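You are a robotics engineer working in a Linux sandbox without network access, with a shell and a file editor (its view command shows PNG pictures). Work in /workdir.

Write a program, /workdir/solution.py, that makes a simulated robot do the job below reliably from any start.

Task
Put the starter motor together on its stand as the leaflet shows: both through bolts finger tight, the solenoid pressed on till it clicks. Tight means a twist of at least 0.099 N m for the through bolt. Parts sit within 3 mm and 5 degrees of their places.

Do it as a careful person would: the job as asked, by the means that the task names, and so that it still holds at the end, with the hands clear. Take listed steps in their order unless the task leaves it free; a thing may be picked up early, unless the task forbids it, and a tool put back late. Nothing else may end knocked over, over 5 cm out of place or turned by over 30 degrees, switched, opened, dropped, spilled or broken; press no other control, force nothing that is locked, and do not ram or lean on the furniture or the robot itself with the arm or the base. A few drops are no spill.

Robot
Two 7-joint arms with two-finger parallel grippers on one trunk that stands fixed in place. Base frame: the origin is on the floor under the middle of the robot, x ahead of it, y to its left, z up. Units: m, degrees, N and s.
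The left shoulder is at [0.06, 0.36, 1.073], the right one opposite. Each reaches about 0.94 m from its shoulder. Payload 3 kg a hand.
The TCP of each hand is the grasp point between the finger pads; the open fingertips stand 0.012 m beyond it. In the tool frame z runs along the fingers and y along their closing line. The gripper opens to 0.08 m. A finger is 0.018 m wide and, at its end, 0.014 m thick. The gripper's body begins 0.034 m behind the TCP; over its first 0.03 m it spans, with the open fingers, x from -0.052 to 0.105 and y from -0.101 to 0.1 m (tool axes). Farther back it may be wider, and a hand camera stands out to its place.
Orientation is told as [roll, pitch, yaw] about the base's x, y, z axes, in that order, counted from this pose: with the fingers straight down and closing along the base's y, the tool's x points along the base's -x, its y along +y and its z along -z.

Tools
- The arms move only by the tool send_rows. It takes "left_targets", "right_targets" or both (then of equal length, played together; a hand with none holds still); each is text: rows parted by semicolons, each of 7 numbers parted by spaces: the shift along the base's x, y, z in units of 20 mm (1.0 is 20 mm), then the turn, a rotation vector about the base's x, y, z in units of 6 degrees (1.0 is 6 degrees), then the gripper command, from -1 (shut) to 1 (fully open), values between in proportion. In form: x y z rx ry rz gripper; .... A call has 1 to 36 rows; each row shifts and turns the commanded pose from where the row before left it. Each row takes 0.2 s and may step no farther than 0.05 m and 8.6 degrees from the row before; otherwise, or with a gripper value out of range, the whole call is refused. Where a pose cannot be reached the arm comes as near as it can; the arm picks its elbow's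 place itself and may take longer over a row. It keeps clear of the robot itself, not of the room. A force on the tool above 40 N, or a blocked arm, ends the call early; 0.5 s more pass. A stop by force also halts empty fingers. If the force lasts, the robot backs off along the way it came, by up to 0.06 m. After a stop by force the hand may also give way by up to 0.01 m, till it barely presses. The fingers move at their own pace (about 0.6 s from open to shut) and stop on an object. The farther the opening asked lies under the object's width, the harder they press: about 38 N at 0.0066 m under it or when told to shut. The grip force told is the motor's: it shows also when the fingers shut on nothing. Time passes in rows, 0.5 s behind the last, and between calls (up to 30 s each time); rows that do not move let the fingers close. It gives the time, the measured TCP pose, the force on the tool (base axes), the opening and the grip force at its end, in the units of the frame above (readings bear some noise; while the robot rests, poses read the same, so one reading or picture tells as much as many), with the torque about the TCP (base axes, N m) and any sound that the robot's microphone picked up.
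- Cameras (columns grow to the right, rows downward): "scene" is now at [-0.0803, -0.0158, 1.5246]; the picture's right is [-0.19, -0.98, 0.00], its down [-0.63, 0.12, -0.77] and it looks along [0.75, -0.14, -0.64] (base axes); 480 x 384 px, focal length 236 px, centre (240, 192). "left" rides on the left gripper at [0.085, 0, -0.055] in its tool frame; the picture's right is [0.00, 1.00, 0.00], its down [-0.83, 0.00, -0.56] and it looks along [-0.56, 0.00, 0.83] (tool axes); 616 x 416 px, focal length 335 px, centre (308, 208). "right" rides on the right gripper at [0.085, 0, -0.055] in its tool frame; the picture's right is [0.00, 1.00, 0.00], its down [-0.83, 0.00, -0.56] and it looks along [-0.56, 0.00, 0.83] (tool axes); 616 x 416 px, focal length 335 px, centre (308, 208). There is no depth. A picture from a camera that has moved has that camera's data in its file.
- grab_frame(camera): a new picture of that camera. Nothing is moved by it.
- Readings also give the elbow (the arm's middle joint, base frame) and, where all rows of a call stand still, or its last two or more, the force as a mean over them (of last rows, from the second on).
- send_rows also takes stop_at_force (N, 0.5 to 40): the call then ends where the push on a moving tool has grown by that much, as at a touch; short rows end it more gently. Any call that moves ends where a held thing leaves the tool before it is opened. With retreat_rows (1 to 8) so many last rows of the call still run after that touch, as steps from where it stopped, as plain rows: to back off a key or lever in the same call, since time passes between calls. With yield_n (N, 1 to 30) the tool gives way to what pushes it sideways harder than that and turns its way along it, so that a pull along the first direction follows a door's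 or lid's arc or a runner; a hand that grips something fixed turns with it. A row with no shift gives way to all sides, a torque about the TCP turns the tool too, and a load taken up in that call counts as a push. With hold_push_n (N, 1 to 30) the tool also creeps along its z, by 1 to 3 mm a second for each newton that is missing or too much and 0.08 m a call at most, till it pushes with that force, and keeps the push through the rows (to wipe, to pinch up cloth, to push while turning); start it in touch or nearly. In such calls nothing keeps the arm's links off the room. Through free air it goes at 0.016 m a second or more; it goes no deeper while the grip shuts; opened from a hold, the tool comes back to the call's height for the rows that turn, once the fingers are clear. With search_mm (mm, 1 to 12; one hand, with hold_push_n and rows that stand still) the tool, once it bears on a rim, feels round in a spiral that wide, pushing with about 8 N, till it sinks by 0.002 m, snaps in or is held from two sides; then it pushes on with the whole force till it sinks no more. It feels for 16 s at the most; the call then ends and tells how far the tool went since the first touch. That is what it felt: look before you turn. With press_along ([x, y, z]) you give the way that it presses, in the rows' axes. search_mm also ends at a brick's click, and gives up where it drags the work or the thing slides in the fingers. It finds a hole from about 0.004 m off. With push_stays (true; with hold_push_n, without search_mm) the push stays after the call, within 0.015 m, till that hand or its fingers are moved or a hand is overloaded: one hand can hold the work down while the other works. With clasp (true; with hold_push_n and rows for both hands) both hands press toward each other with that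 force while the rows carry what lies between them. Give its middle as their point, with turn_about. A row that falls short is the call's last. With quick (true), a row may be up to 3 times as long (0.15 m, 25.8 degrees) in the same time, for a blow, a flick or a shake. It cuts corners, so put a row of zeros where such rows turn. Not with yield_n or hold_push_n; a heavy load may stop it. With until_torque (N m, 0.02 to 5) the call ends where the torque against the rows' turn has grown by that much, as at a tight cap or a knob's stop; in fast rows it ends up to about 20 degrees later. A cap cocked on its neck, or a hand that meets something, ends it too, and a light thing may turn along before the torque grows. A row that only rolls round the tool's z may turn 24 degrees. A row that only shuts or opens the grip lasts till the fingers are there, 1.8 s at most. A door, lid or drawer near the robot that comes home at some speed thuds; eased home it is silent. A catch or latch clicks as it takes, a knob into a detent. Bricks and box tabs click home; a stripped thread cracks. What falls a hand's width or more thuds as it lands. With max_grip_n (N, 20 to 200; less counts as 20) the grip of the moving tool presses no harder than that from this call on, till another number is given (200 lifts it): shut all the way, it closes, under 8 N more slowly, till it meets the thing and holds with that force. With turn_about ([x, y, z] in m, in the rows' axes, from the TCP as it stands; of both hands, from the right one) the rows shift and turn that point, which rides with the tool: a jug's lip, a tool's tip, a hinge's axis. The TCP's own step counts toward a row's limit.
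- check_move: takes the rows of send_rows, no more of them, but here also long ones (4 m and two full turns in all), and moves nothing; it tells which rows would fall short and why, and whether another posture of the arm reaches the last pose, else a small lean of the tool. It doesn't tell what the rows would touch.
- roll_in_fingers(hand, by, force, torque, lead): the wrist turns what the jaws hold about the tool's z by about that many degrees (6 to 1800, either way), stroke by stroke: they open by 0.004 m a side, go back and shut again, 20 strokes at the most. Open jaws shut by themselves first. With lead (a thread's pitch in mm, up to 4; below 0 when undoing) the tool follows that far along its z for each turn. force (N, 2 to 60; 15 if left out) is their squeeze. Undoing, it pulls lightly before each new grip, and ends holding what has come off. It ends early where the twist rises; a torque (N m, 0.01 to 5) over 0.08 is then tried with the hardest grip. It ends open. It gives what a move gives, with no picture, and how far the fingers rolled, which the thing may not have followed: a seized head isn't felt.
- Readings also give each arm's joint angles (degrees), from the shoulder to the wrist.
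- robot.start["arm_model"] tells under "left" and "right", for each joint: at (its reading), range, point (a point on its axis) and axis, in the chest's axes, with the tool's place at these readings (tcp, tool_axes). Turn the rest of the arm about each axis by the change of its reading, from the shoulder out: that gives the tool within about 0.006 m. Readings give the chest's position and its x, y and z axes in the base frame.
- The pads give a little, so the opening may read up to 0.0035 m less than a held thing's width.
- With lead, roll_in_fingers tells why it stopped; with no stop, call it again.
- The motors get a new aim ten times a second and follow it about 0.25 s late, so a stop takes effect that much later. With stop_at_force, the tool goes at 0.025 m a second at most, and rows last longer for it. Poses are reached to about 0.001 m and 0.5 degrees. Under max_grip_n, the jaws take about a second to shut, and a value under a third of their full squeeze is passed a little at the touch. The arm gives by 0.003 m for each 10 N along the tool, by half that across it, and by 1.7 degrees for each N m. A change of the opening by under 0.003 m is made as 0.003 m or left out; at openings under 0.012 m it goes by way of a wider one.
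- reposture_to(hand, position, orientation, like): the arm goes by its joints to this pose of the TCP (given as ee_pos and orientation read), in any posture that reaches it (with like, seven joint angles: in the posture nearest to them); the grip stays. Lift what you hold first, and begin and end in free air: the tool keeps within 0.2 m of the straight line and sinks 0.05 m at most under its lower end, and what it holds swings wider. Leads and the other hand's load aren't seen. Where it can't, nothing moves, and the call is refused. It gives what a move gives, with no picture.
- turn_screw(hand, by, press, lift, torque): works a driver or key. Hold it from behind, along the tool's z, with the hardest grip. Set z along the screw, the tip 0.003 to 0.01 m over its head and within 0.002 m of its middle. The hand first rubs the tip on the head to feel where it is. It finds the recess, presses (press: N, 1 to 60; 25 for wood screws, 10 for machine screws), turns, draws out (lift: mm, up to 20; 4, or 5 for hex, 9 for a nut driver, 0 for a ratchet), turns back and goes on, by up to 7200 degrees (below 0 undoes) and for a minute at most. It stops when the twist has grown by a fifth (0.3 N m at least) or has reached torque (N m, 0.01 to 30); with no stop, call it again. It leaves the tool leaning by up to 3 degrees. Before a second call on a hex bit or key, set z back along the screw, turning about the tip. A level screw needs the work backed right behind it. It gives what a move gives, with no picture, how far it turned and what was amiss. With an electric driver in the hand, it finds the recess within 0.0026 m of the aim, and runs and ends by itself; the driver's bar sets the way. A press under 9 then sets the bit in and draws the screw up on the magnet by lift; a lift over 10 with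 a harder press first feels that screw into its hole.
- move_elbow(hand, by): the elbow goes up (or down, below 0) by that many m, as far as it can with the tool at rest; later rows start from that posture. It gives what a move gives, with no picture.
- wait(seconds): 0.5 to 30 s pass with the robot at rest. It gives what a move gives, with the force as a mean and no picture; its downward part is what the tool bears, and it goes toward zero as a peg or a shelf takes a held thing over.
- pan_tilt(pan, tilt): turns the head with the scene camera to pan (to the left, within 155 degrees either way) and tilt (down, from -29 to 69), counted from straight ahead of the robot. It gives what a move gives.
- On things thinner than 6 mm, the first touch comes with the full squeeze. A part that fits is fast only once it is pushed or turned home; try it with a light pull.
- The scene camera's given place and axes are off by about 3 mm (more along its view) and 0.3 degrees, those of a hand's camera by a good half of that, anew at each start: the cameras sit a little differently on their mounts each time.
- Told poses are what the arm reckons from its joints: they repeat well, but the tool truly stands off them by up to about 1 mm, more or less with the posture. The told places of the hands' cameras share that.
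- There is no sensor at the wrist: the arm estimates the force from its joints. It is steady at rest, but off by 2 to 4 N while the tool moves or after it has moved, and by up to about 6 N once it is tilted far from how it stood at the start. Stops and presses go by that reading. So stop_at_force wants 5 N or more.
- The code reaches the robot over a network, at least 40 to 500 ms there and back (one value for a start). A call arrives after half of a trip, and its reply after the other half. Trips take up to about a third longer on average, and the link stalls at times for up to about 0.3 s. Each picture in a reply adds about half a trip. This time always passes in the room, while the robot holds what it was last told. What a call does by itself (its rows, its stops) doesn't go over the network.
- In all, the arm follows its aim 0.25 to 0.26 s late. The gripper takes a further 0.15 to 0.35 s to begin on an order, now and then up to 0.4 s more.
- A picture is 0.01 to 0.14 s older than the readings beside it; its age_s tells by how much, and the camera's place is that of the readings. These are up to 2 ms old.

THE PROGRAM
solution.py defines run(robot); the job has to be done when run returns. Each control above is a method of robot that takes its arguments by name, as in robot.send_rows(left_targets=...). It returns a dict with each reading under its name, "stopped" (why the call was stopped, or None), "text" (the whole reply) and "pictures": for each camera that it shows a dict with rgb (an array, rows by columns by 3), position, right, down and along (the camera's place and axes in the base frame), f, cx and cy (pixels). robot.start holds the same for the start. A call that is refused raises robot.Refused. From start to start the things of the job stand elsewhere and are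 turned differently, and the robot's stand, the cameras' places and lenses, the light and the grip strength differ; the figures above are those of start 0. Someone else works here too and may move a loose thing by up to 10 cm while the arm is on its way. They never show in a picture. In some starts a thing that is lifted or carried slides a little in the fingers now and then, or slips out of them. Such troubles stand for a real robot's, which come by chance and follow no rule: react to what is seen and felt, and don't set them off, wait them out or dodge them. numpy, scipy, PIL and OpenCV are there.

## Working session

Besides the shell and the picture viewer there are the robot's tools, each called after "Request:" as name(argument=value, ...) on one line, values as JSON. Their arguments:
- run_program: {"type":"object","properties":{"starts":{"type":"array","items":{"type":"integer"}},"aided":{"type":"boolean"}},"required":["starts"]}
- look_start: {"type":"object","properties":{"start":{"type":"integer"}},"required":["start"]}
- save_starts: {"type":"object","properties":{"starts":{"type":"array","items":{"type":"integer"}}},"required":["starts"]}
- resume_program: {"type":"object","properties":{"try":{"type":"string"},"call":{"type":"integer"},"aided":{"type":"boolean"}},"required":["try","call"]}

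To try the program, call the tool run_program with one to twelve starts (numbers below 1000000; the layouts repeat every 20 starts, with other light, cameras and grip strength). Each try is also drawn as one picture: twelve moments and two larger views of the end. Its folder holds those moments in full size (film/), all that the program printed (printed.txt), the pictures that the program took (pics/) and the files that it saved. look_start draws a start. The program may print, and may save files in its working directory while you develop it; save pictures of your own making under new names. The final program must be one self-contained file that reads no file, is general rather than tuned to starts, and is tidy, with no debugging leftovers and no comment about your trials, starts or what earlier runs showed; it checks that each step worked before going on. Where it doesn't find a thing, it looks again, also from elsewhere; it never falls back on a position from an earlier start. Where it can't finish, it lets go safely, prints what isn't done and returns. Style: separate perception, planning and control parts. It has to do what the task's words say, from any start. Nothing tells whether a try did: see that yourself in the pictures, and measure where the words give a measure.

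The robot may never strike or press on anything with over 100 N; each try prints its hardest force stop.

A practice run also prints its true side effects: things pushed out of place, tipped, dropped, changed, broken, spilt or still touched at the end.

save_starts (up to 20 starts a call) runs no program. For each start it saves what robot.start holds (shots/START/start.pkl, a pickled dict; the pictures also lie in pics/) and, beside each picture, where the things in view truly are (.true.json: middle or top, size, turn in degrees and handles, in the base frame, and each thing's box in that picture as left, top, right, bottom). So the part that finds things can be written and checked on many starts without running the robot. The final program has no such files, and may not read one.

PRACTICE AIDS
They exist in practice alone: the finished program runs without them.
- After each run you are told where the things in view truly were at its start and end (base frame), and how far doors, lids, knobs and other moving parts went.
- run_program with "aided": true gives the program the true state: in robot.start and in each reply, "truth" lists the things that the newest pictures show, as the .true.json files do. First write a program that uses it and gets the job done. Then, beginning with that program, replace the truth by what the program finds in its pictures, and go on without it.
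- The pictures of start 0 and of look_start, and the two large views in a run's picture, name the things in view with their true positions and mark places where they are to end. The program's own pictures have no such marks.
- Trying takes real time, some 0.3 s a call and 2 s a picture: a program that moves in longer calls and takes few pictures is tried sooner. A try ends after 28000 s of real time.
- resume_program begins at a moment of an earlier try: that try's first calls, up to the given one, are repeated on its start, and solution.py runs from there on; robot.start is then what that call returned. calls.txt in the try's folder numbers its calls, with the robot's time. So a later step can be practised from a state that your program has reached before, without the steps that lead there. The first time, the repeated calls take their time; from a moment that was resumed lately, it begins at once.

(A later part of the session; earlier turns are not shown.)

```bash
cd /workdir && cat src/f_job.py
```

```text
# =============================================================================
# The job
# =============================================================================

TOUCH = 8.0
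PRESS = 30.0
BOLT_TORQUE = 0.15
IDLE_TURNING = 3400.0
YAW_TOLERANCE = 3.0
FEELING_RADIUS = 1.0 * MM
TWIST_LIMIT = 50.0


class Unfinished(Exception):
    """The job cannot be taken any further."""


@dataclass
class Load:
    """A part in a hand: the transfer that it is on, its pose in the tool frame, and where it rested before."""
    plan: Transfer
    held: Pose
    origin: Pose = None

    def tool_for(self, pose):
        return pose @ self.held.inverse()


class Job:
    def __init__(self, robot):
        self.link = Link(robot)
        self.hands = [Hand(self.link, side) for side in ("left", "right")]
        self.bench = Bench()
        self.load = None
        self.unfound = set()
        self.failed_grips = []
        self.straightened = []
        self.bolts_tight = False

    # ---- Moving about -------------------------------------------------------

    def travel(self, hand, goal):
        """Takes a hand, with what it carries, to the goal clear of everything known."""
        points = hand_points(max(hand.opening, hand.jaws))
        part = self.load.plan.part if self.load and self.load.plan.hand is hand else None
        if part:
            points = np.concatenate([points, self.load.held.apply(part.shape.skin)])
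        route = plan_route(hand.aim, goal, hand.shoulder, points, Obstacles(self.bench, part), bool(part))
        route = dev_drop(self, hand, part, route)  #DEV
        if hand.glide(*route, step=0.025 if part else 0.04):
            raise Setback("the hand was stopped on its way")

    def reach(self, hand, goal):
        """Travels to a goal that has to be met."""
        for _ in range(2):
            self.travel(hand, goal)
            if hand.stands_at(goal, 4 * MM):
                return
        raise Setback("the arm does not reach")

    def lift_clear(self, hand, height):
        """Takes an empty hand straight up toward a height and opens it on its next move."""
        if hand.aim.p[2] < height - 0.03:
            hand.glide(hand.aim.raised(min(height - hand.aim.p[2], 0.12)), settle=0)
        hand.jaws = FULL_OPENING

    def park(self, hand):
        rest = Pose([0.5, 0.45 * np.sign(hand.shoulder[1]), 1.05], TOOL_DOWN)
        if np.linalg.norm(hand.aim.p - rest.p) > 0.02:
            self.lift_clear(hand, rest.p[2])
            self.travel(hand, rest)
        if hand.twist > TWIST_LIMIT / 2:
            hand.untwist()

    def make_room(self, hand):
        self.park(self.hands[hand is self.hands[0]])

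    def nearest_hand(self, place):
        return min(self.hands, key=lambda hand: flat_distance(hand.shoulder, place))

    # ---- Looking ------------------------------------------------------------

    def look_from(self, tool, hand=None):
        hand = hand or min(self.hands, key=lambda option: stretch(option.shoulder, tool))
        self.make_room(hand)
        if hand.twist > TWIST_LIMIT:
            self.park(hand)
        self.lift_clear(hand, tool.p[2])
        self.travel(hand, tool)
        return hand.look()

    def close_views(self, place, distance, turns, hand=None):
        hand, obstacles = hand or self.nearest_hand(place), Obstacles(self.bench)
        return [self.look_from(close_lookout(place, distance, hand, turn, obstacles), hand) for turn in turns]

    def find_stand(self):
        space = grid(([1, 0, 0], 0.22, 0.012), ([0, 1, 0], 0.45, 0.012), (UP, 0.1, 0.02)) + [0.7, -0.1, 0.82]
        views = []
        for wide in (False, True):
            views += [self.look_from(tool) for tool in stand_lookouts(wide)]
            fit = find_housing(space, views)
            dev_found(self.bench.housing, fit)  #DEV
            if fit:
                self.bench.housing.pose = fit.pose
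                fit = measure_housing(fit.pose, self.close_views(fit.pose.p, 0.14, (-40, 40)))
                dev_found(self.bench.housing, fit)  #DEV
                self.bench.housing.pose = fit.pose if fit.support > GOOD_FIT else None
            if self.bench.housing.pose:
                return
        raise Unfinished("the nose housing was not found")

    def inspect(self, part, place):
        """Looks closely at a place from three sides; returns whether the part lies there."""
        return self.bench.identify(part, place, self.close_views(place, 0.13, (-60, 0, 60)))

    def confirm(self, part):
        """Makes sure from close by that a part is where a look from afar has put it."""
        if not part.astray and not part.installed:
            place = part.middle
            views = self.close_views(place, 0.13, (-60, 0, 60))
            part.lose()
            self.bench.identify(part, place, views)
            raise Setback("it is hard to get at and has been looked at again")

    def inspect_seat(self, part):
        """Looks closely at a part's seat from three sides; returns whether the part is there."""
        views = self.close_views(self.bench.seat(part).p + UP * part.shape.height, 0.09, (-50, 0, 50))
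        part.lose()
        return self.bench.search_seat(part, views)

    def sought(self, wanted):
        """The missing parts that are wanted now or have newly gone."""
        return [part for part in self.bench.missing() if part in wanted or part not in self.unfound]

    def survey(self, wanted):
        """Looks over the bench for the parts that are sought."""
        bench = self.bench
        for part in wanted:
            if not part.pose and part.astray and flat_distance(part.last_place, bench.seat(part).p) < 0.03:
                self.inspect_seat(part)
        for wide in (False, True):
            if self.sought(wanted):
                views = [self.look_from(tool) for tool in bench_lookouts(bench, wide)]
                bench.audit(views)
                bench.search(views)
            for part in self.sought(wanted):
                if part.astray or wide:
                    any(self.inspect(part, place) for place in bench.likely_places(part, views))
        for part in wanted:
            if part.astray and not part.pose:
                self.inspect_seat(part)
        hopeless, self.unfound = self.unfound & set(wanted), set(bench.missing())
        if hopeless & self.unfound:
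            raise Unfinished(f"a {wanted[0].name} is nowhere to be found")

    def measure_yaw(self, part, hand):
        """Measures from above how a standing part is turned; returns whether it was seen."""
        views = self.close_views(part.pose.apply(UP * part.shape.height), 0.06, (-40, 40), hand)
        return self.bench.remeasure(part, views, 5 * MM, (3.0, 3.0, 0.5, 0.0, 0.0, 5.0), any_yaw=True)

    # ---- Taking and putting -------------------------------------------------

    def choose(self, parts):
        """The most promising transfer that the arms can follow and whose grip has not failed before."""
        for plan in plan_steps(parts, self.bench, self.hands):
            if any(plan.grips_like(failed) for failed in self.failed_grips):
                continue
            if plan.part not in parts:
                self.confirm(parts[0])
            self.make_room(plan.hand)
            if plan.onward:
                self.park(plan.hand)
            if all(leg.hand.can_follow(*leg.outline()) for leg in (plan, plan.onward) if leg):
                dev_plan(plan)  #DEV
                return plan
        self.confirm(parts[0])
        raise Unfinished(f"no hand can get at the {parts[0].name}")

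    def approach(self, plan):
        """Brings the hand over the part and makes sure that nothing there has been moved; gives the plan fitted to it."""
        part, hand, bench, before = plan.part, plan.hand, self.bench, plan.part.pose
        overview = lookout(bench, 0.63, (part.middle[1] + bench.housing.pose.p[1]) / 2)
        if bench.audit([self.look_from(overview, hand if stretch(hand.shoulder, overview) < ARM_REACH else None)]):
            raise Setback("something has been moved")
        standing = part.pose.tilt < STANDING_TILT
        if part.keyed and standing and not part.installed:
            self.measure_yaw(part, hand)
        hover = plan.pick.shifted(plan.back * HOVER)
        self.make_room(hand)
        self.lift_clear(hand, hover.p[2])
        self.reach(hand, hover)
        views = [hand.look()]
        tilt = 1.0 if part.rack and standing else 0.0
        if not bench.remeasure(part, views, 8 * MM, (3.0, 3.0, 0.4, tilt, tilt, 0.0 if standing else 3.0)):
            part.lose()
        if bench.audit(views) or not part.pose:
            raise Setback("something has been moved")
        return plan.following(before, part.pose)

    def close_on(self, plan):
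        """Brings the open fingers round the part and closes them; gives the part's pose in the tool frame."""
        part, hand, start = plan.part, plan.hand, plan.hand.aim
        hand.set_jaws(plan.width + JAW_MARGIN)
        if not hand.feel(plan.pick.shifted(plan.back * 0.03), TOUCH):
            hand.feel(plan.pick, TOUCH)
        arrived = hand.stands_at(plan.pick, 2.5 * MM)
        if arrived:
            hand.set_jaws(0.0)
        dev_note("grip", dev_mm(hand.pose.p - plan.pick.p), dev_mm(plan.width), hand.opening, hand.reading("gripper_force"), hand.force)  #DEV
        if not arrived or abs(hand.opening - plan.width) > 3.5 * MM:
            self.failed_grips.append(plan)
            hand.set_jaws(max(plan.width, hand.opening * arrived) + JAW_MARGIN)
            hand.feel(start, 2 * TOUCH)
            raise Setback("the jaws did not close on it" if arrived else "the fingers met something on their way in")
        held = hand.pose.inverse() @ part.pose
        if part.shape is BOLT:
            held = held @ upright((0, 0, 0), wrap(bearing(held.R[1]) - 90.0, BOLT.period))
        return held

    def pick(self, plan):
        part, hand = plan.part, plan.hand
        try:
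            self.load = Load(plan, self.close_on(plan), part.pose)
        except Setback:
            part.lose()
            raise
        if hand.feel(hand.aim.shifted(plan.back * (part.rack + 0.006)), 2 * TOUCH):
            self.failed_grips.append(plan)
            self.let_go(plan.back)
            # A bolt in its seat that withstands a pull has taken its thread.
            part.installed = part.shape is BOLT and flat_distance(plan.pick.p, self.bench.seat(part).p) < 5 * MM
            raise Setback("it does not come free")

    def check_load(self):
        if self.load.plan.hand.opening < self.load.plan.width / 2:
            raise Dropped("the fingers are empty")

    def hand_over(self, plan):
        """Passes the held part to the other hand; gives that hand's transfer."""
        part, giver, taker = plan.part, plan.hand, plan.onward.hand
        self.reach(giver, plan.place)
        part.pose = expected = plan.place @ self.load.held
        self.reach(taker, plan.onward.pick.shifted(plan.onward.back * STANDOFF))
        self.check_load()
        views = [giver.look(), taker.look()]
        fit = measure_loose(part.shape, expected, views)
        dev_fit("meeting", part, fit, views[0], expected); dev_fit("meeting", part, fit, views[1], expected)  #DEV
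        if fit.support < POOR_FIT:
            raise Setback("it sits askew in the fingers")
        part.pose, self.load.held = fit.pose, giver.pose.inverse() @ fit.pose
        onward = plan.onward.following(expected, part.pose)
        self.load = Load(onward, self.close_on(onward))
        giver.set_jaws(giver.opening + RELEASE_MARGIN)
        giver.feel(giver.aim.advanced(-STANDOFF), 2 * TOUCH)
        self.park(giver)
        return onward

    def let_go(self, back):
        """Opens the fingers and draws the hand back in the direction given."""
        hand, self.load = self.load.plan.hand, None
        hand.set_jaws(hand.opening + RELEASE_MARGIN)
        hand.glide(hand.aim.shifted(back * HOVER), step=0.02)

    def put_down(self, tool, back=UP):
        """Lowers the held part till it rests, at about this tool pose."""
        part, hand, held = self.load.plan.part, self.load.plan.hand, self.load.held
        self.reach(hand, tool.shifted(back * (part.rack + 0.015)))
        self.check_load()
        hand.feel(tool.shifted(back * -0.008), TOUCH)
        dev_note("put down", dev_mm(hand.pose.p - tool.p), hand.force)  #DEV
        part.pose = hand.pose @ held
        part.lose()
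        self.let_go(-hand.aim.R[:, 2])

    def put_back(self):
        """Returns the held part to where it was taken from, or lays it on the table if it came from the other hand."""
        load, bench = self.load, self.bench
        part, hand = load.plan.part, load.plan.hand
        self.make_room(hand)
        if load.origin:
            self.put_down(load.tool_for(load.origin), load.plan.back)
            return
        part.pose, obstacles = hand.pose @ load.held, Obstacles(bench, part)
        spots = free_spots(part, bench, obstacles, hand.pose.p, bench.housing.pose.p)
        for plan in plan_set_downs([replace(load.plan, pick=hand.pose)], spots, obstacles, 90.0 * bool(part.rack), 90.0):
            self.put_down(plan.place)

    def recover(self, setback):
        """Gets both hands empty and free after a setback."""
        if self.load and not isinstance(setback, Dropped):
            with suppress(Setback):
                self.put_back()
        if self.load:
            part, hand = self.load.plan.part, self.load.plan.hand
            with suppress(Setback):
                self.check_load()
                hand.feel(hand.aim.raised(self.bench.table - hand.aim.p[2]), TOUCH)
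            part.pose = hand.pose @ self.load.held
            part.lose()
            self.let_go(UP)

    # ---- Seating ------------------------------------------------------------

    def sight_load(self):
        """Measures how the part sits in the fingers; returns the view."""
        load, part = self.load, self.load.plan.part
        self.check_load()
        view = load.plan.hand.look()
        fit = measure_held(part, load.held, view)
        dev_fit("held", part, fit, view, view.tool @ load.held)  #DEV
        if fit.support < POOR_FIT:
            raise Setback("it sits askew in the fingers")
        part.pose, load.held = fit.pose, view.tool.inverse() @ fit.pose
        return view

    def aim_at_seat(self, plan):
        """The pose in which the held part is to end, from the part and its base as they are seen now."""
        part, bench = plan.part, self.bench
        bench.remeasure(part.base, [self.sight_load()], 4 * MM, (2.0, 2.0, 0.7, 0.2, 0.2, 1.0))
        seat = bench.seat(part)
        seat = upright(seat.p, part.pose.yaw + (wrap(seat.yaw - part.pose.yaw, part.shape.period) if part.keyed else 0.0))
        tool = self.load.tool_for(seat.raised(part.short))
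        if Obstacles(bench, part).clearances(tool.apply(hand_points(part.width))).min() < -1.5 * MM:
            raise Setback("it has slid too far in the fingers")
        return seat

    def feel_in(self, goal):
        """Lowers the held part to this tool pose, trying a little to each side if it is held up; returns whether it got there."""
        hand, part = self.load.plan.hand, self.load.plan.part
        for offset in (0 * UP, *circle(FEELING_RADIUS, 0.0, 4)):
            if offset.any():
                hand.move(Pose([*(goal.p + offset)[:2], hand.pose.p[2] + 3 * MM], goal.R), step=0.004)
            touched = hand.feel(goal.shifted(offset).raised(0.0 if part.short else -0.006), TOUCH)
            dev_note("down", touched, dev_mm(hand.pose.p - goal.p), hand.force, hand.opening)  #DEV
            dev_truth(self, part)  #DEV
            if hand.pose.p[2] - goal.p[2] < 2 * MM:
                return hand.pose.p[2] - goal.p[2] > -2 * MM and (touched or bool(part.short))
            hand.look()  #DEV
        return False

    def lower(self, plan):
        """Brings the held part down to where it is let go; returns the pose of its seat."""
        load, hand, part = self.load, plan.hand, plan.part
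        self.reach(hand, plan.place.raised(rise_over_seat(part)))
        for _ in range(3):
            seat = self.aim_at_seat(plan)
            mouth = Pose(part.base.pose.apply(part.seat), seat.R).raised(part.entry + 0.004)
            for _ in range(3):
                hand.glide(load.tool_for(mouth), step=0.015)
                self.sight_load()
                if np.linalg.norm(part.pose.p - mouth.p) < 0.8 * MM:
                    break
            goal = load.tool_for(seat.raised(part.short))
            if self.feel_in(goal):
                return seat
            hand.feel(goal.raised(rise_over_seat(part)), 2 * TOUCH)
        raise Setback("it does not go into its seat")

    def check_installed(self, part, seat, hand):
        """Makes sure that a part that has been let go lies in its seat and is turned as in the leaflet."""
        part.pose = seat
        if part.shape is BOLT or not self.bench.check_seat(part, seat, [hand.look()]):
            self.inspect_seat(part)
        dev_truth(self, part)  #DEV
        if not part.installed:
            raise Setback("it is not in its seat")
        can_be_turned = part.keyed and not part.short and not self.link.heard("snap") and self.straightened.count(part) < 2
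        if can_be_turned and self.measure_yaw(part, hand):
            if abs(wrap(part.pose.yaw - self.bench.housing.pose.yaw, part.shape.period)) > YAW_TOLERANCE:
                self.straightened.append(part)
                part.installed = False
                raise Setback("it is not turned as in the leaflet")

    def carry_out(self, plan):
        plan = self.approach(plan)
        self.pick(plan)
        if plan.onward:
            plan = self.hand_over(plan)
        if plan.aside:
            self.put_down(plan.place)
            self.inspect(plan.part, plan.part.last_place)
        else:
            seat = plan.part.pose = self.lower(plan)
            self.let_go(UP)
            self.check_installed(plan.part, seat, plan.hand)

    @contextmanager
    def attempt(self, part):
        """Work on a part that may fail and be taken up again."""
        dev_note("=====", part.name, self.link.readings["time_s"])  #DEV
        try:
            yield
        except Setback as setback:
            print(f"{part.name}: {setback}; trying again.")
            dev_setback(self, part)  #DEV
            self.recover(setback)

    def install(self, parts):
        """Puts in parts of one kind, in any order."""
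        for _ in range(10 + 3 * len(parts)):
            with self.attempt(parts[0]):
                self.survey(parts)
                at_hand = [part for part in parts if part.pose and not part.installed]
                if at_hand:
                    self.carry_out(self.choose(at_hand))
            if all(part.installed for part in parts):
                return
        raise Unfinished(f"the {parts[0].name} could not be put in")

    def press_on(self, part):
        """Presses a part that sits on its seat down till it clicks."""
        for _ in range(4):
            if not part.installed:
                self.install([part])
            if self.link.heard("snap"):
                return
            with self.attempt(part):
                plan = self.approach(self.choose([part]))
                self.close_on(plan)
                for _ in range(2):
                    if not self.link.heard("snap"):
                        plan.hand.press_down(PRESS)
                plan.hand.set_jaws(plan.width + RELEASE_MARGIN)
                plan.hand.glide(plan.hand.aim.raised(HOVER), step=0.02)
                dev_truth(self, part)  #DEV
        if not self.link.heard("snap"):
            raise Unfinished(f"the {part.name} does not click")

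    # ---- The through bolts --------------------------------------------------

    def turn_bolt(self, bolt):
        """Turns a bolt some way in, a little only once its head nears the ear; gives (stood tight, angle turned)."""
        hand, bench = self.nearest_hand(bolt.pose.p), self.bench
        heading = bearing(bolt.pose.p - hand.shoulder)
        self.make_room(hand)
        hand.jaws = 0.05
        self.reach(hand, top_grip(bolt, bolt.pose, heading, 0.0).raised(0.04))
        views = [hand.look()]
        bench.remeasure(bolt.base, views, 4 * MM, (2.0, 2.0, 0.7, 0.2, 0.2, 2.0))
        height = bench.find_head(bolt, views)
        if height is None:
            raise Setback("its head is not seen")
        grip = top_grip(bolt, bolt.pose, heading, 0.0)
        hand.set_jaws(bolt.width + JAW_MARGIN)
        hand.feel(grip, TOUCH)
        result = False, 0.0
        if hand.stands_at(grip, 2.5 * MM):
            result = hand.roll(np.clip((height + THREAD_TRAVEL - 0.6 * MM) / THREAD_PITCH * 360, 180, 900), BOLT_TORQUE)
        hand.glide(hand.aim.raised(0.04))
        dev_truth(self, bolt, bolt.base)  #DEV
        return result

    def tighten(self, bolts):
        """Screws the bolts down by turns, so that the end cover stays level, till both stand tight."""
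        tight_in_a_row, turned = 0, dict.fromkeys(bolts, 0.0)
        for bolt in bolts * 40:
            tight, angle = False, 0.0
            if turned[bolt] > IDLE_TURNING:
                print(f"{bolt.name}: its thread has not caught; putting it in again.")
                bolt.installed, turned[bolt] = False, 0.0
                self.install([bolt])
            with self.attempt(bolt):
                tight, angle = self.turn_bolt(bolt)
            turned[bolt] = 0.0 if tight else turned[bolt] + abs(angle)
            tight_in_a_row = 0 if not tight else tight_in_a_row + 1 if abs(angle) < 45 else 1
            if tight_in_a_row == len(bolts):
                self.bolts_tight = True
                return
        raise Unfinished("the through bolts do not get tight")

    # ---- The whole job ------------------------------------------------------

    def assemble(self):
        if not DEV_RESUME: self.find_stand()  #DEV
        #FINAL self.find_stand()
        for shape, parts in groupby(self.bench.parts, key=lambda part: part.shape):
            parts = list(parts)
            if all(part.installed for part in parts) and shape not in (BOLT, SOLENOID): continue  #DEV
            dev_snap(self)  #DEV
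            self.install(parts)
            if shape is BOLT:
                dev_snap(self)  #DEV
                if DEV_SKIP: self.bolts_tight = True; continue  #DEV
                self.tighten(parts)
            if shape is SOLENOID:
                self.press_on(parts[0])

    def left_undone(self):
        undone = [f"{part.name} not in place" for part in self.bench.parts if not part.installed]
        undone += ["through bolts not tight"] * (not self.bolts_tight)
        return undone + ["solenoid not clicked home"] * (not self.link.heard("snap"))

    def clear_hands(self):
        with suppress(Setback):
            self.recover(None)
        for hand in self.hands:
            with suppress(Setback):
                self.park(hand)


def run(robot):
    job = Job(robot)
    try:
        job.assemble()
    except (Unfinished, Setback, robot.Refused) as trouble:
        print(f"Stopped: {trouble}.")
    job.clear_hands()
    undone = job.left_undone()
    print(f"Not done: {', '.join(undone)}." if undone else "The starter motor is assembled.")
```

```bash
cd /workdir && cat src/a_geometry.py src/e_control.py src/c_world.py
```

```text
"""Assembles the starter motor on its stand, in the order of the leaflet.

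The file has five parts: geometry, part models, perception, planning and
control, followed by the job that ties them together. Lengths are in metres
and angles in degrees, except that the part drawings are in millimetres.
"""
from contextlib import contextmanager, suppress
from dataclasses import dataclass, replace
from functools import cached_property
from itertools import groupby, product

import cv2
import numpy as np
from scipy.spatial.transform import Rotation

# =============================================================================
# Geometry
# =============================================================================

MM = 0.001
UP = np.array([0.0, 0.0, 1.0])
TOOL_DOWN = np.diag([-1.0, 1.0, -1.0])


def rotation(vector):
    """Rotation matrix of a rotation vector given in degrees."""
    return Rotation.from_rotvec(np.asarray(vector, float), degrees=True).as_matrix()


def rotation_vector(matrix):
    return Rotation.from_matrix(matrix).as_rotvec(degrees=True)


def about_z(angle):
    return rotation(UP * angle)


def unit(vector):
    return vector / np.maximum(np.linalg.norm(vector, axis=-1, keepdims=True), 1e-12)


def wrap(angle, period=360.0):
    return (angle + period / 2) % period - period / 2


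def bearing(vector):
    return float(np.degrees(np.arctan2(vector[1], vector[0])))


def flat_distance(a, b):
    return float(np.hypot(a[0] - b[0], a[1] - b[1]))


def circle(radius, height, count):
    angles = 2 * np.pi * np.arange(count) / count
    return np.stack([radius * np.cos(angles), radius * np.sin(angles), np.full(count, height)], -1)


def aligning(a, b):
    """The smallest rotation that takes one unit vector to another."""
    return rotation(unit(np.cross(a, b)) * np.degrees(np.arccos(np.clip(np.dot(a, b), -1.0, 1.0))))


def tool_attitude(heading, lean):
    """Tool axes with the camera looking toward `heading` and the fingers leaning that way."""
    return about_z(heading) @ rotation([0.0, -lean, 0.0]) @ TOOL_DOWN


class Pose:
    """A rigid placement: origin `p` and axes `R`."""

    def __init__(self, p=(0.0, 0.0, 0.0), R=None):
        self.p = np.array(p, float)
        self.R = np.eye(3) if R is None else np.array(R, float)

    def __matmul__(self, other):
        return Pose(self.apply(other.p), self.R @ other.R)

    def inverse(self):
        return Pose(-self.p @ self.R, self.R.T)

    def apply(self, points):
        return np.asarray(points) @ self.R.T + self.p

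    def local(self, points):
        return (np.asarray(points) - self.p) @ self.R

    def shifted(self, offset):
        return Pose(self.p + offset, self.R)

    def raised(self, height):
        return self.shifted(UP * height)

    def advanced(self, distance):
        return self.shifted(self.R[:, 2] * distance)

    def turned(self, turn, pivot):
        """The pose after a rotation about a point; both are given in the base frame."""
        return Pose(pivot + turn @ (self.p - pivot), turn @ self.R)

    @property
    def yaw(self):
        return bearing([self.R[0, 0] + self.R[1, 1], self.R[1, 0] - self.R[0, 1]])

    @property
    def tilt(self):
        return float(np.degrees(np.arccos(np.clip(self.R[2, 2], -1.0, 1.0))))


def upright(p, yaw=0.0):
    return Pose(p, about_z(yaw))


# =============================================================================
# Control
# =============================================================================

MAX_ROWS = 36
EASY_POSTURE = [0.0, -10.0, 0.0, 130.0, 0.0, 55.0, 0.0]


class Setback(Exception):
    """A step went wrong in a way that a fresh attempt may mend."""


class Dropped(Setback):
    """The held part has left the fingers."""


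class Link:
    """The robot, its newest readings and the sounds that it has heard."""

    def __init__(self, robot):
        self.robot = robot
        self.readings = robot.start
        self.sounds = []

    def call(self, control, **arguments):
        self.readings = getattr(self.robot, control)(**arguments)
        self.sounds += [line for line in self.readings["text"].splitlines() if line.startswith("heard")]
        return self.readings

    def heard(self, sound):
        return any(sound in line for line in self.sounds)


class Hand:
    """One arm with its gripper and its camera."""

    def __init__(self, link, side):
        self.link, self.side = link, side
        model = link.readings["arm_model"][side]
        self.shoulder = np.add(model["point"][0], link.readings["chest position"])
        self.aim = self.pose
        self.jaws = self.opening
        self.mounts = []
        self.camera_offsets = []
        self.told_tool(link.readings["pictures"][side])

    def reading(self, name):
        return self.link.readings[f"{self.side}_{name}"]

    @property
    def pose(self):
        turn = Rotation.from_euler("xyz", self.reading("orientation"), degrees=True).as_matrix()
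        return Pose(self.reading("ee_pos"), turn @ TOOL_DOWN)

    @property
    def opening(self):
        return self.reading("grip_width")

    @property
    def force(self):
        return np.array(self.reading("wrist_force"))

    @property
    def twist(self):
        """How far the upper arm is rolled from the posture in which the elbow stands over the line to the hand."""
        return abs(self.reading("joint angles")[2])

    def stands_at(self, tool, tolerance):
        return np.linalg.norm(self.pose.p - tool.p) < tolerance and np.linalg.norm(rotation_vector(self.pose.R @ tool.R.T)) < 3.0

    def told_tool(self, picture):
        """The tool's pose at the time of a picture; the arm may have crept since its last reading."""
        axes = Rotation.from_matrix(np.array([picture[k] for k in ("right", "down", "along")]).T).as_matrix()
        tool = Pose(picture["position"], axes) @ CAMERA.inverse()
        self.camera_offsets.append(tool.p - self.pose.p)
        return tool.shifted(-np.median(self.camera_offsets[-15:], axis=0))

    def picture(self):
        return self.link.robot.grab_frame(camera=self.side)["pictures"][self.side]

    def look(self):
        picture = self.picture()
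        tool = self.told_tool(picture)
        if self.opening > FULL_OPENING - 0.0005 and sum(misfit < 0.3 for *_, misfit in self.mounts) < 5:
            shift, roll, misfit = calibrate_mount(picture, self.opening)
            self.mounts.append((*shift, roll, misfit))
        mounts = np.array(self.mounts or [np.zeros(5)])
        mount = np.median(mounts[mounts[:, 4] <= max(0.3, mounts[:, 4].min())], axis=0)
        view = View(picture, tool @ mounted_camera(mount[:3], mount[3]), tool, self.opening)
        dev_view(self, view, picture)  #DEV
        return view

    def rows_through(self, goals, step, turn_step):
        rows = []
        for start, goal in zip((self.aim, *goals), goals):
            shift, turn = goal.p - start.p, rotation_vector(goal.R @ start.R.T)
            count = int(np.ceil(max(np.linalg.norm(shift) / step, np.linalg.norm(turn) / turn_step, 1)))
            rows += [np.concatenate([shift / 0.02, turn / 6.0]) / count] * count
        return rows

    def text(self, rows):
        grip = np.clip(2 * self.jaws / FULL_OPENING - 1, -1, 1)
        return "; ".join(" ".join(f"{value:.4f}" for value in (*row, grip)) for row in rows)

    def send(self, rows, **options):
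        """Plays the rows; returns why they were stopped, or None."""
        for first in range(0, len(rows), MAX_ROWS):
            batch = rows[first:first + MAX_ROWS]
            start = self.aim
            stopped = self.link.call("send_rows", **{f"{self.side}_targets": self.text(batch)}, **options)["stopped"]
            for row in batch:
                self.aim = Pose(self.aim.p + 0.02 * row[:3], rotation(6.0 * row[3:]) @ self.aim.R)
            if stopped and "on the row's line" in stopped:
                line = unit(self.aim.p - start.p)
                self.aim = Pose(start.p + line * ((self.pose.p - start.p) @ line), self.aim.R)
            elif stopped:
                self.aim = self.pose
            if stopped and "left the tool" in stopped:
                raise Dropped("it slipped out of the fingers")
            if stopped:
                return stopped
        return None

    def can_follow(self, *goals):
        """Whether the arm could take the tool through the poses; nothing moves."""
        reply = self.link.robot.check_move(**{f"{self.side}_targets": self.text(self.rows_through(goals, 1.0, 180.0))})
        dev_note("   check", self.side, reply["text"][:200])  #DEV
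        return "fall short" not in reply["text"]

    def move(self, *goals, step=0.04, settle=0, **options):
        """Moves the tool through the poses on straight lines; returns why it was stopped, or None."""
        return self.send(self.rows_through(goals, step, min(8.0, 300 * step)) + [np.zeros(6)] * settle, **options)

    def glide(self, *goals, settle=3, **options):
        """A move through free air, after which the aim is trimmed to where the tool has come to rest."""
        stopped = self.move(*goals, settle=settle, **options)
        miss = np.linalg.norm(self.pose.p - self.aim.p)
        dev_note("glide", self.side, dev_mm(self.pose.p - self.aim.p), rotation_vector(self.pose.R @ self.aim.R.T).round(1), "J", self.reading("joint angles"), stopped or "")  #DEV
        self.aim = between(self.aim, self.pose, 0.4 if miss < 2.5 * MM else 1.0)
        return stopped

    def feel(self, goal, force):
        """Moves slowly toward the goal; returns whether something was touched on the way."""
        return self.move(goal, step=0.004, stop_at_force=force) is not None

    def untwist(self):
        """Brings the arm back into its easy posture; the tool has to be in free air, and ends where it is."""
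        with suppress(self.link.robot.Refused):
            self.link.call("reposture_to", hand=self.side, position=list(self.reading("ee_pos")),
                           orientation=list(self.reading("orientation")), like=EASY_POSTURE)
            self.aim = self.pose
        dev_note("UNTWIST", self.side, self.reading("joint angles"))  #DEV

    def set_jaws(self, opening):
        self.jaws = min(opening, FULL_OPENING)
        return self.send([np.zeros(6)])

    def press_down(self, force):
        self.send([np.zeros(6)] * 12, hold_push_n=force, press_along=[0, 0, -1])
        self.aim = self.pose
        dev_note("pressed", self.force)  #DEV

    def roll(self, angle, torque):
        """Turns what lies between the jaws clockwise; returns whether the torque was reached, and the angle rolled."""
        reply = self.link.call("roll_in_fingers", hand=self.side, by=float(angle), force=15, torque=torque,
                               lead=THREAD_PITCH / MM)
        self.aim, self.jaws = self.pose, self.opening
        dev_note("rolled", angle, reply["stopped"], reply["time_s"], {k: v for k, v in reply.items() if "roll" in k})  #DEV
        return "rose to the torque" in (reply["stopped"] or ""), reply.get("fingers rolled", angle)


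GOOD_FIT, POOR_FIT = 0.4, 0.28


class Bench:
    """What is known of the things on the bench, kept up to date from pictures."""

    def __init__(self):
        self.housing, self.parts = leaflet()
        self.racks = []
        self.clear_table = np.zeros((0, 3))

    @property
    def table(self):
        return self.housing.pose.p[2] - TABLE_UNDER_HOUSING

    def known(self, *without):
        return [part for part in (self.housing, *self.parts, *self.racks) if part.pose and part not in without]

    def loose(self):
        return [part for part in self.known() if not part.installed]

    def missing(self):
        """The parts whose place is unknown, those that are easiest to tell first."""
        return sorted((part for part in self.parts if not part.pose),
                      key=lambda part: (bool(part.rack) and part.shape is not ARMATURE, -part.shape.radius))

    def placed(self):
        """The shapes whose colours must not be taken for a missing part."""
        return [(part.shape, part.pose) for part in self.known(*self.racks)] + [(LUGS, self.housing.pose)]

    def seat(self, part):
        """Where the part belongs, going by where its base is now."""
        base = upright(part.base.pose.p, self.housing.pose.yaw) if part.shape is BOLT else part.base.pose
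        return upright(base.apply(part.seat), self.housing.pose.yaw)

    def blockers(self, part, pose, views):
        """The placed shapes that may hide some of the part, at that pose, from the views."""
        found = []
        for other, view in product(self.known(part), views):
            sight, offset = pose.apply(part.shape.middle) - view.camera.p, other.middle - view.camera.p
            nearest = np.clip(offset @ sight / (sight @ sight), 0.0, 1.0) * sight
            if np.linalg.norm(offset - nearest) < sum(np.hypot(p.shape.radius, p.shape.height / 2) for p in (part, other)):
                found.append(other)
        return [(other.shape, other.pose) for other in dict.fromkeys(found)]

    def area(self, step):
        """Places all over the table's top."""
        return grid(([1, 0, 0], 0.2, step), ([0, 1, 0], 0.56, step)) + self.housing.pose.p - [0.08, 0.0, TABLE_UNDER_HOUSING]

    def find_upright(self, part, area, views):
        """Looks for the part standing at the free places of an area of the table."""
        free = (np.abs(self.housing.pose.local(area)[:, :2]) > STAND_PLATES[0, 2:4]).any(1)
        for other in self.loose():
            free &= np.linalg.norm((area - other.middle)[:, :2], axis=1) > min(other.shape.radius, other.shape.height / 2)
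        return find_standing(part, area[free], views, self.placed()) if free.any() else None

    def note_upright(self, part, pose):
        part.pose = pose
        if part.rack and all(flat_distance(rack.pose.p, pose.p) > 0.015 for rack in self.racks):
            self.racks.append(Part("rack", rack_shape(part.rack), pose=upright(pose.p), installed=True))

    def search(self, views):
        """Notes where the table is bare, and looks for the missing parts that should still be standing."""
        places, patch = self.area(0.012), np.concatenate([circle(0.02, 0.0, 6), circle(0.045, 0.0, 12)])
        self.clear_table = places[Colouring(views, [TABLE_BLUE]).blobs(patch, places) > 0.6]
        for part in self.missing():
            fit = None if part.astray else self.find_upright(part, self.area(0.004), views)
            dev_found(part, fit)  #DEV
            if fit:
                self.note_upright(part, fit.pose)

    def likely_places(self, part, views):
        """Where the views suggest that the middle of a part lies, whichever way up it is."""
        area = self.area(0.005)
        area = area[area[:, 0] > self.clear_table[:, 0].min(initial=area[:, 0].mean()) - 0.045]
        over_table = (area[:, None] + UP * np.array([[0.006], [0.015], [0.024], [0.033], [0.042]])).reshape(-1, 3)
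        over_stand = self.housing.pose.apply(grid(([1, 0, 0], 0.07, 0.007), ([0, 1, 0], 0.1, 0.007), (UP, 0.09, 0.01))) + UP * 0.05
        space = np.concatenate([over_table, over_stand])
        fits = [self.find_upright(part, self.area(0.004), views)]
        fits += [fit for merit, fit in find_fallen(part.shape, space, views, self.placed(), self.table, 6) if merit > 0.08]
        places = []
        for place in (fit.pose.apply(part.shape.middle) for fit in fits if fit):
            if all(np.linalg.norm(place - other) > 0.02 for other in places):
                places.append(place)
        dev_note("   likely", part.name, [dev_mm(place) for place in places])  #DEV
        return places[:4]

    def identify(self, part, place, views):
        """Looks for the part in close views of a place; returns whether it is there."""
        shape, nearby = part.shape, grid(*[(axis, 0.012, 0.004) for axis in np.eye(3)])
        fit = part.rack and self.find_upright(part, nearby[nearby[:, 2] == 0] + [*place[:2], self.table], views)
        if fit and fit.support > 0.55:
            dev_fit("racked", part, fit, views[0], fit.pose)  #DEV
            self.note_upright(part, fit.pose)
            return True
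        for merit, fit in find_fallen(shape, nearby + place, views, self.placed(), self.table, 1)[:1]:
            fit = polish(shape, fit.pose, views, LOOSE_SLACK, 7 * np.eye(3)[:2], self.blockers(part, fit.pose, views))
            dev_fit("close %.2f tilt %.0f" % (merit, fit.pose.tilt), part, fit, views[0], fit.pose)  #DEV
            if merit > 0.3 and fit.support > 0.45:
                pose = flipped(shape, fit.pose) if shape in REVERSIBLE and fit.pose.tilt > 90 else fit.pose
                part.pose = upright(pose.p, pose.yaw) if pose.tilt < 4 and not part.rack else pose
        return bool(part.pose)

    def audit(self, views):
        """Forgets the loose parts that the views should show but do not; returns whether there were any."""
        gone = []
        for part in self.loose():
            others = self.blockers(part, part.pose, views)
            showing = [view for view in views if view.shows(part.pose.apply(part.shape.skin)).all()]
            showing = clearest(showing, part.shape, part.pose, others, 1) if showing else []
            if showing and colour_share(part.shape, part.pose, showing, others, [TABLE_BLUE]) > 0.15:
                fit = measure_resting(part.shape, part.pose, showing, 4 * MM, others)
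                if fit.points > 30 and fit.support < 0.36:
                    dev_fit("GONE", part, fit, showing[0], part.pose)  #DEV
                    gone.append(part)
        for part in gone:
            part.lose()
        return bool(gone)

    def remeasure(self, part, views, reach, slack, any_yaw=False):
        """Updates the pose of a part that should be about where it was; returns whether the views show it."""
        fit = measure_resting(part.shape, part.pose, views, reach, self.blockers(part, part.pose, views), slack, any_yaw)
        dev_fit("yaw" if any_yaw else "base" if part.installed else "hover", part, fit, views[-1], part.pose)  #DEV
        if fit.support > GOOD_FIT:
            part.pose = fit.pose
        return fit.support > GOOD_FIT

    def check_seat(self, part, seat, views):
        """Takes the part as installed if the views show it in its seat; returns whether they do."""
        others = self.blockers(part, seat, views)
        fit = measure_seated(part.shape, seat, (-3 * MM, part.short + 4 * MM), views, others)
        colour = colour_share(part.shape, fit.pose, views, others, COLOURS[part.shape])
        dev_fit("seated colour %.2f" % colour, part, fit, views[0], seat)  #DEV
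        seen = fit.support > 0.34 and fit.support * np.sqrt(colour) > 0.24
        if seen and fit.pose.p[2] - seat.p[2] < 2.8 * MM and fit.pose.tilt < 3:
            yaw = self.housing.pose.yaw + (wrap(fit.pose.yaw - self.housing.pose.yaw, part.shape.period) if part.keyed else 0.0)
            part.pose, part.installed = upright(fit.pose.p, yaw), True
        return part.installed

    def find_head(self, bolt, views):
        """Updates the pose of a bolt that hangs in its ear; gives its height over the thread's start, or None."""
        ear = upright(bolt.base.pose.apply(bolt.seat))
        others = self.blockers(bolt, ear, views)
        fit = measure_head(ear, views, others)
        colour = colour_share(BOLT_HEAD_ONLY, fit.pose, views, others, COLOURS[BOLT])
        dev_fit("head colour %.2f" % colour, bolt, fit, views[0], ear)  #DEV
        if fit.support < GOOD_FIT or colour < 0.3:
            return None
        bolt.pose = upright(fit.pose.apply(UP * BOLT_HEAD) - UP * BOLT_HEAD, fit.pose.yaw)
        return bolt.pose.p[2] - ear.p[2]

    def check_bolt(self, bolt, views):
        """Takes a bolt as installed if the height of its head shows that its end stands in the tapped hole.

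        On the rim of the hole it would stand 3 mm higher, and beside the hole it would hang 5 mm lower.
        """
        self.remeasure(bolt.base, views, 3 * MM, (2.0, 2.0, 0.7, 0.2, 0.2, 3.0), any_yaw=True)
        height = self.find_head(bolt, views)
        bolt.installed = height is not None and abs(height) < 2 * MM

    def search_seat(self, part, views):
        """Looks for the part in its seat, and then caught on the way into it; returns whether it is there."""
        seat = self.seat(part)
        others = self.blockers(part, seat, views)
        if part.shape is BOLT:
            self.check_bolt(part, views)
        else:
            self.check_seat(part, best_yaw(part.shape, seat, views, others) if part.keyed else seat, views)
        if not part.pose:
            fit = find_near_seat(part, seat, views, others)
            part.pose = fit and fit.pose
        return bool(part.pose)
```

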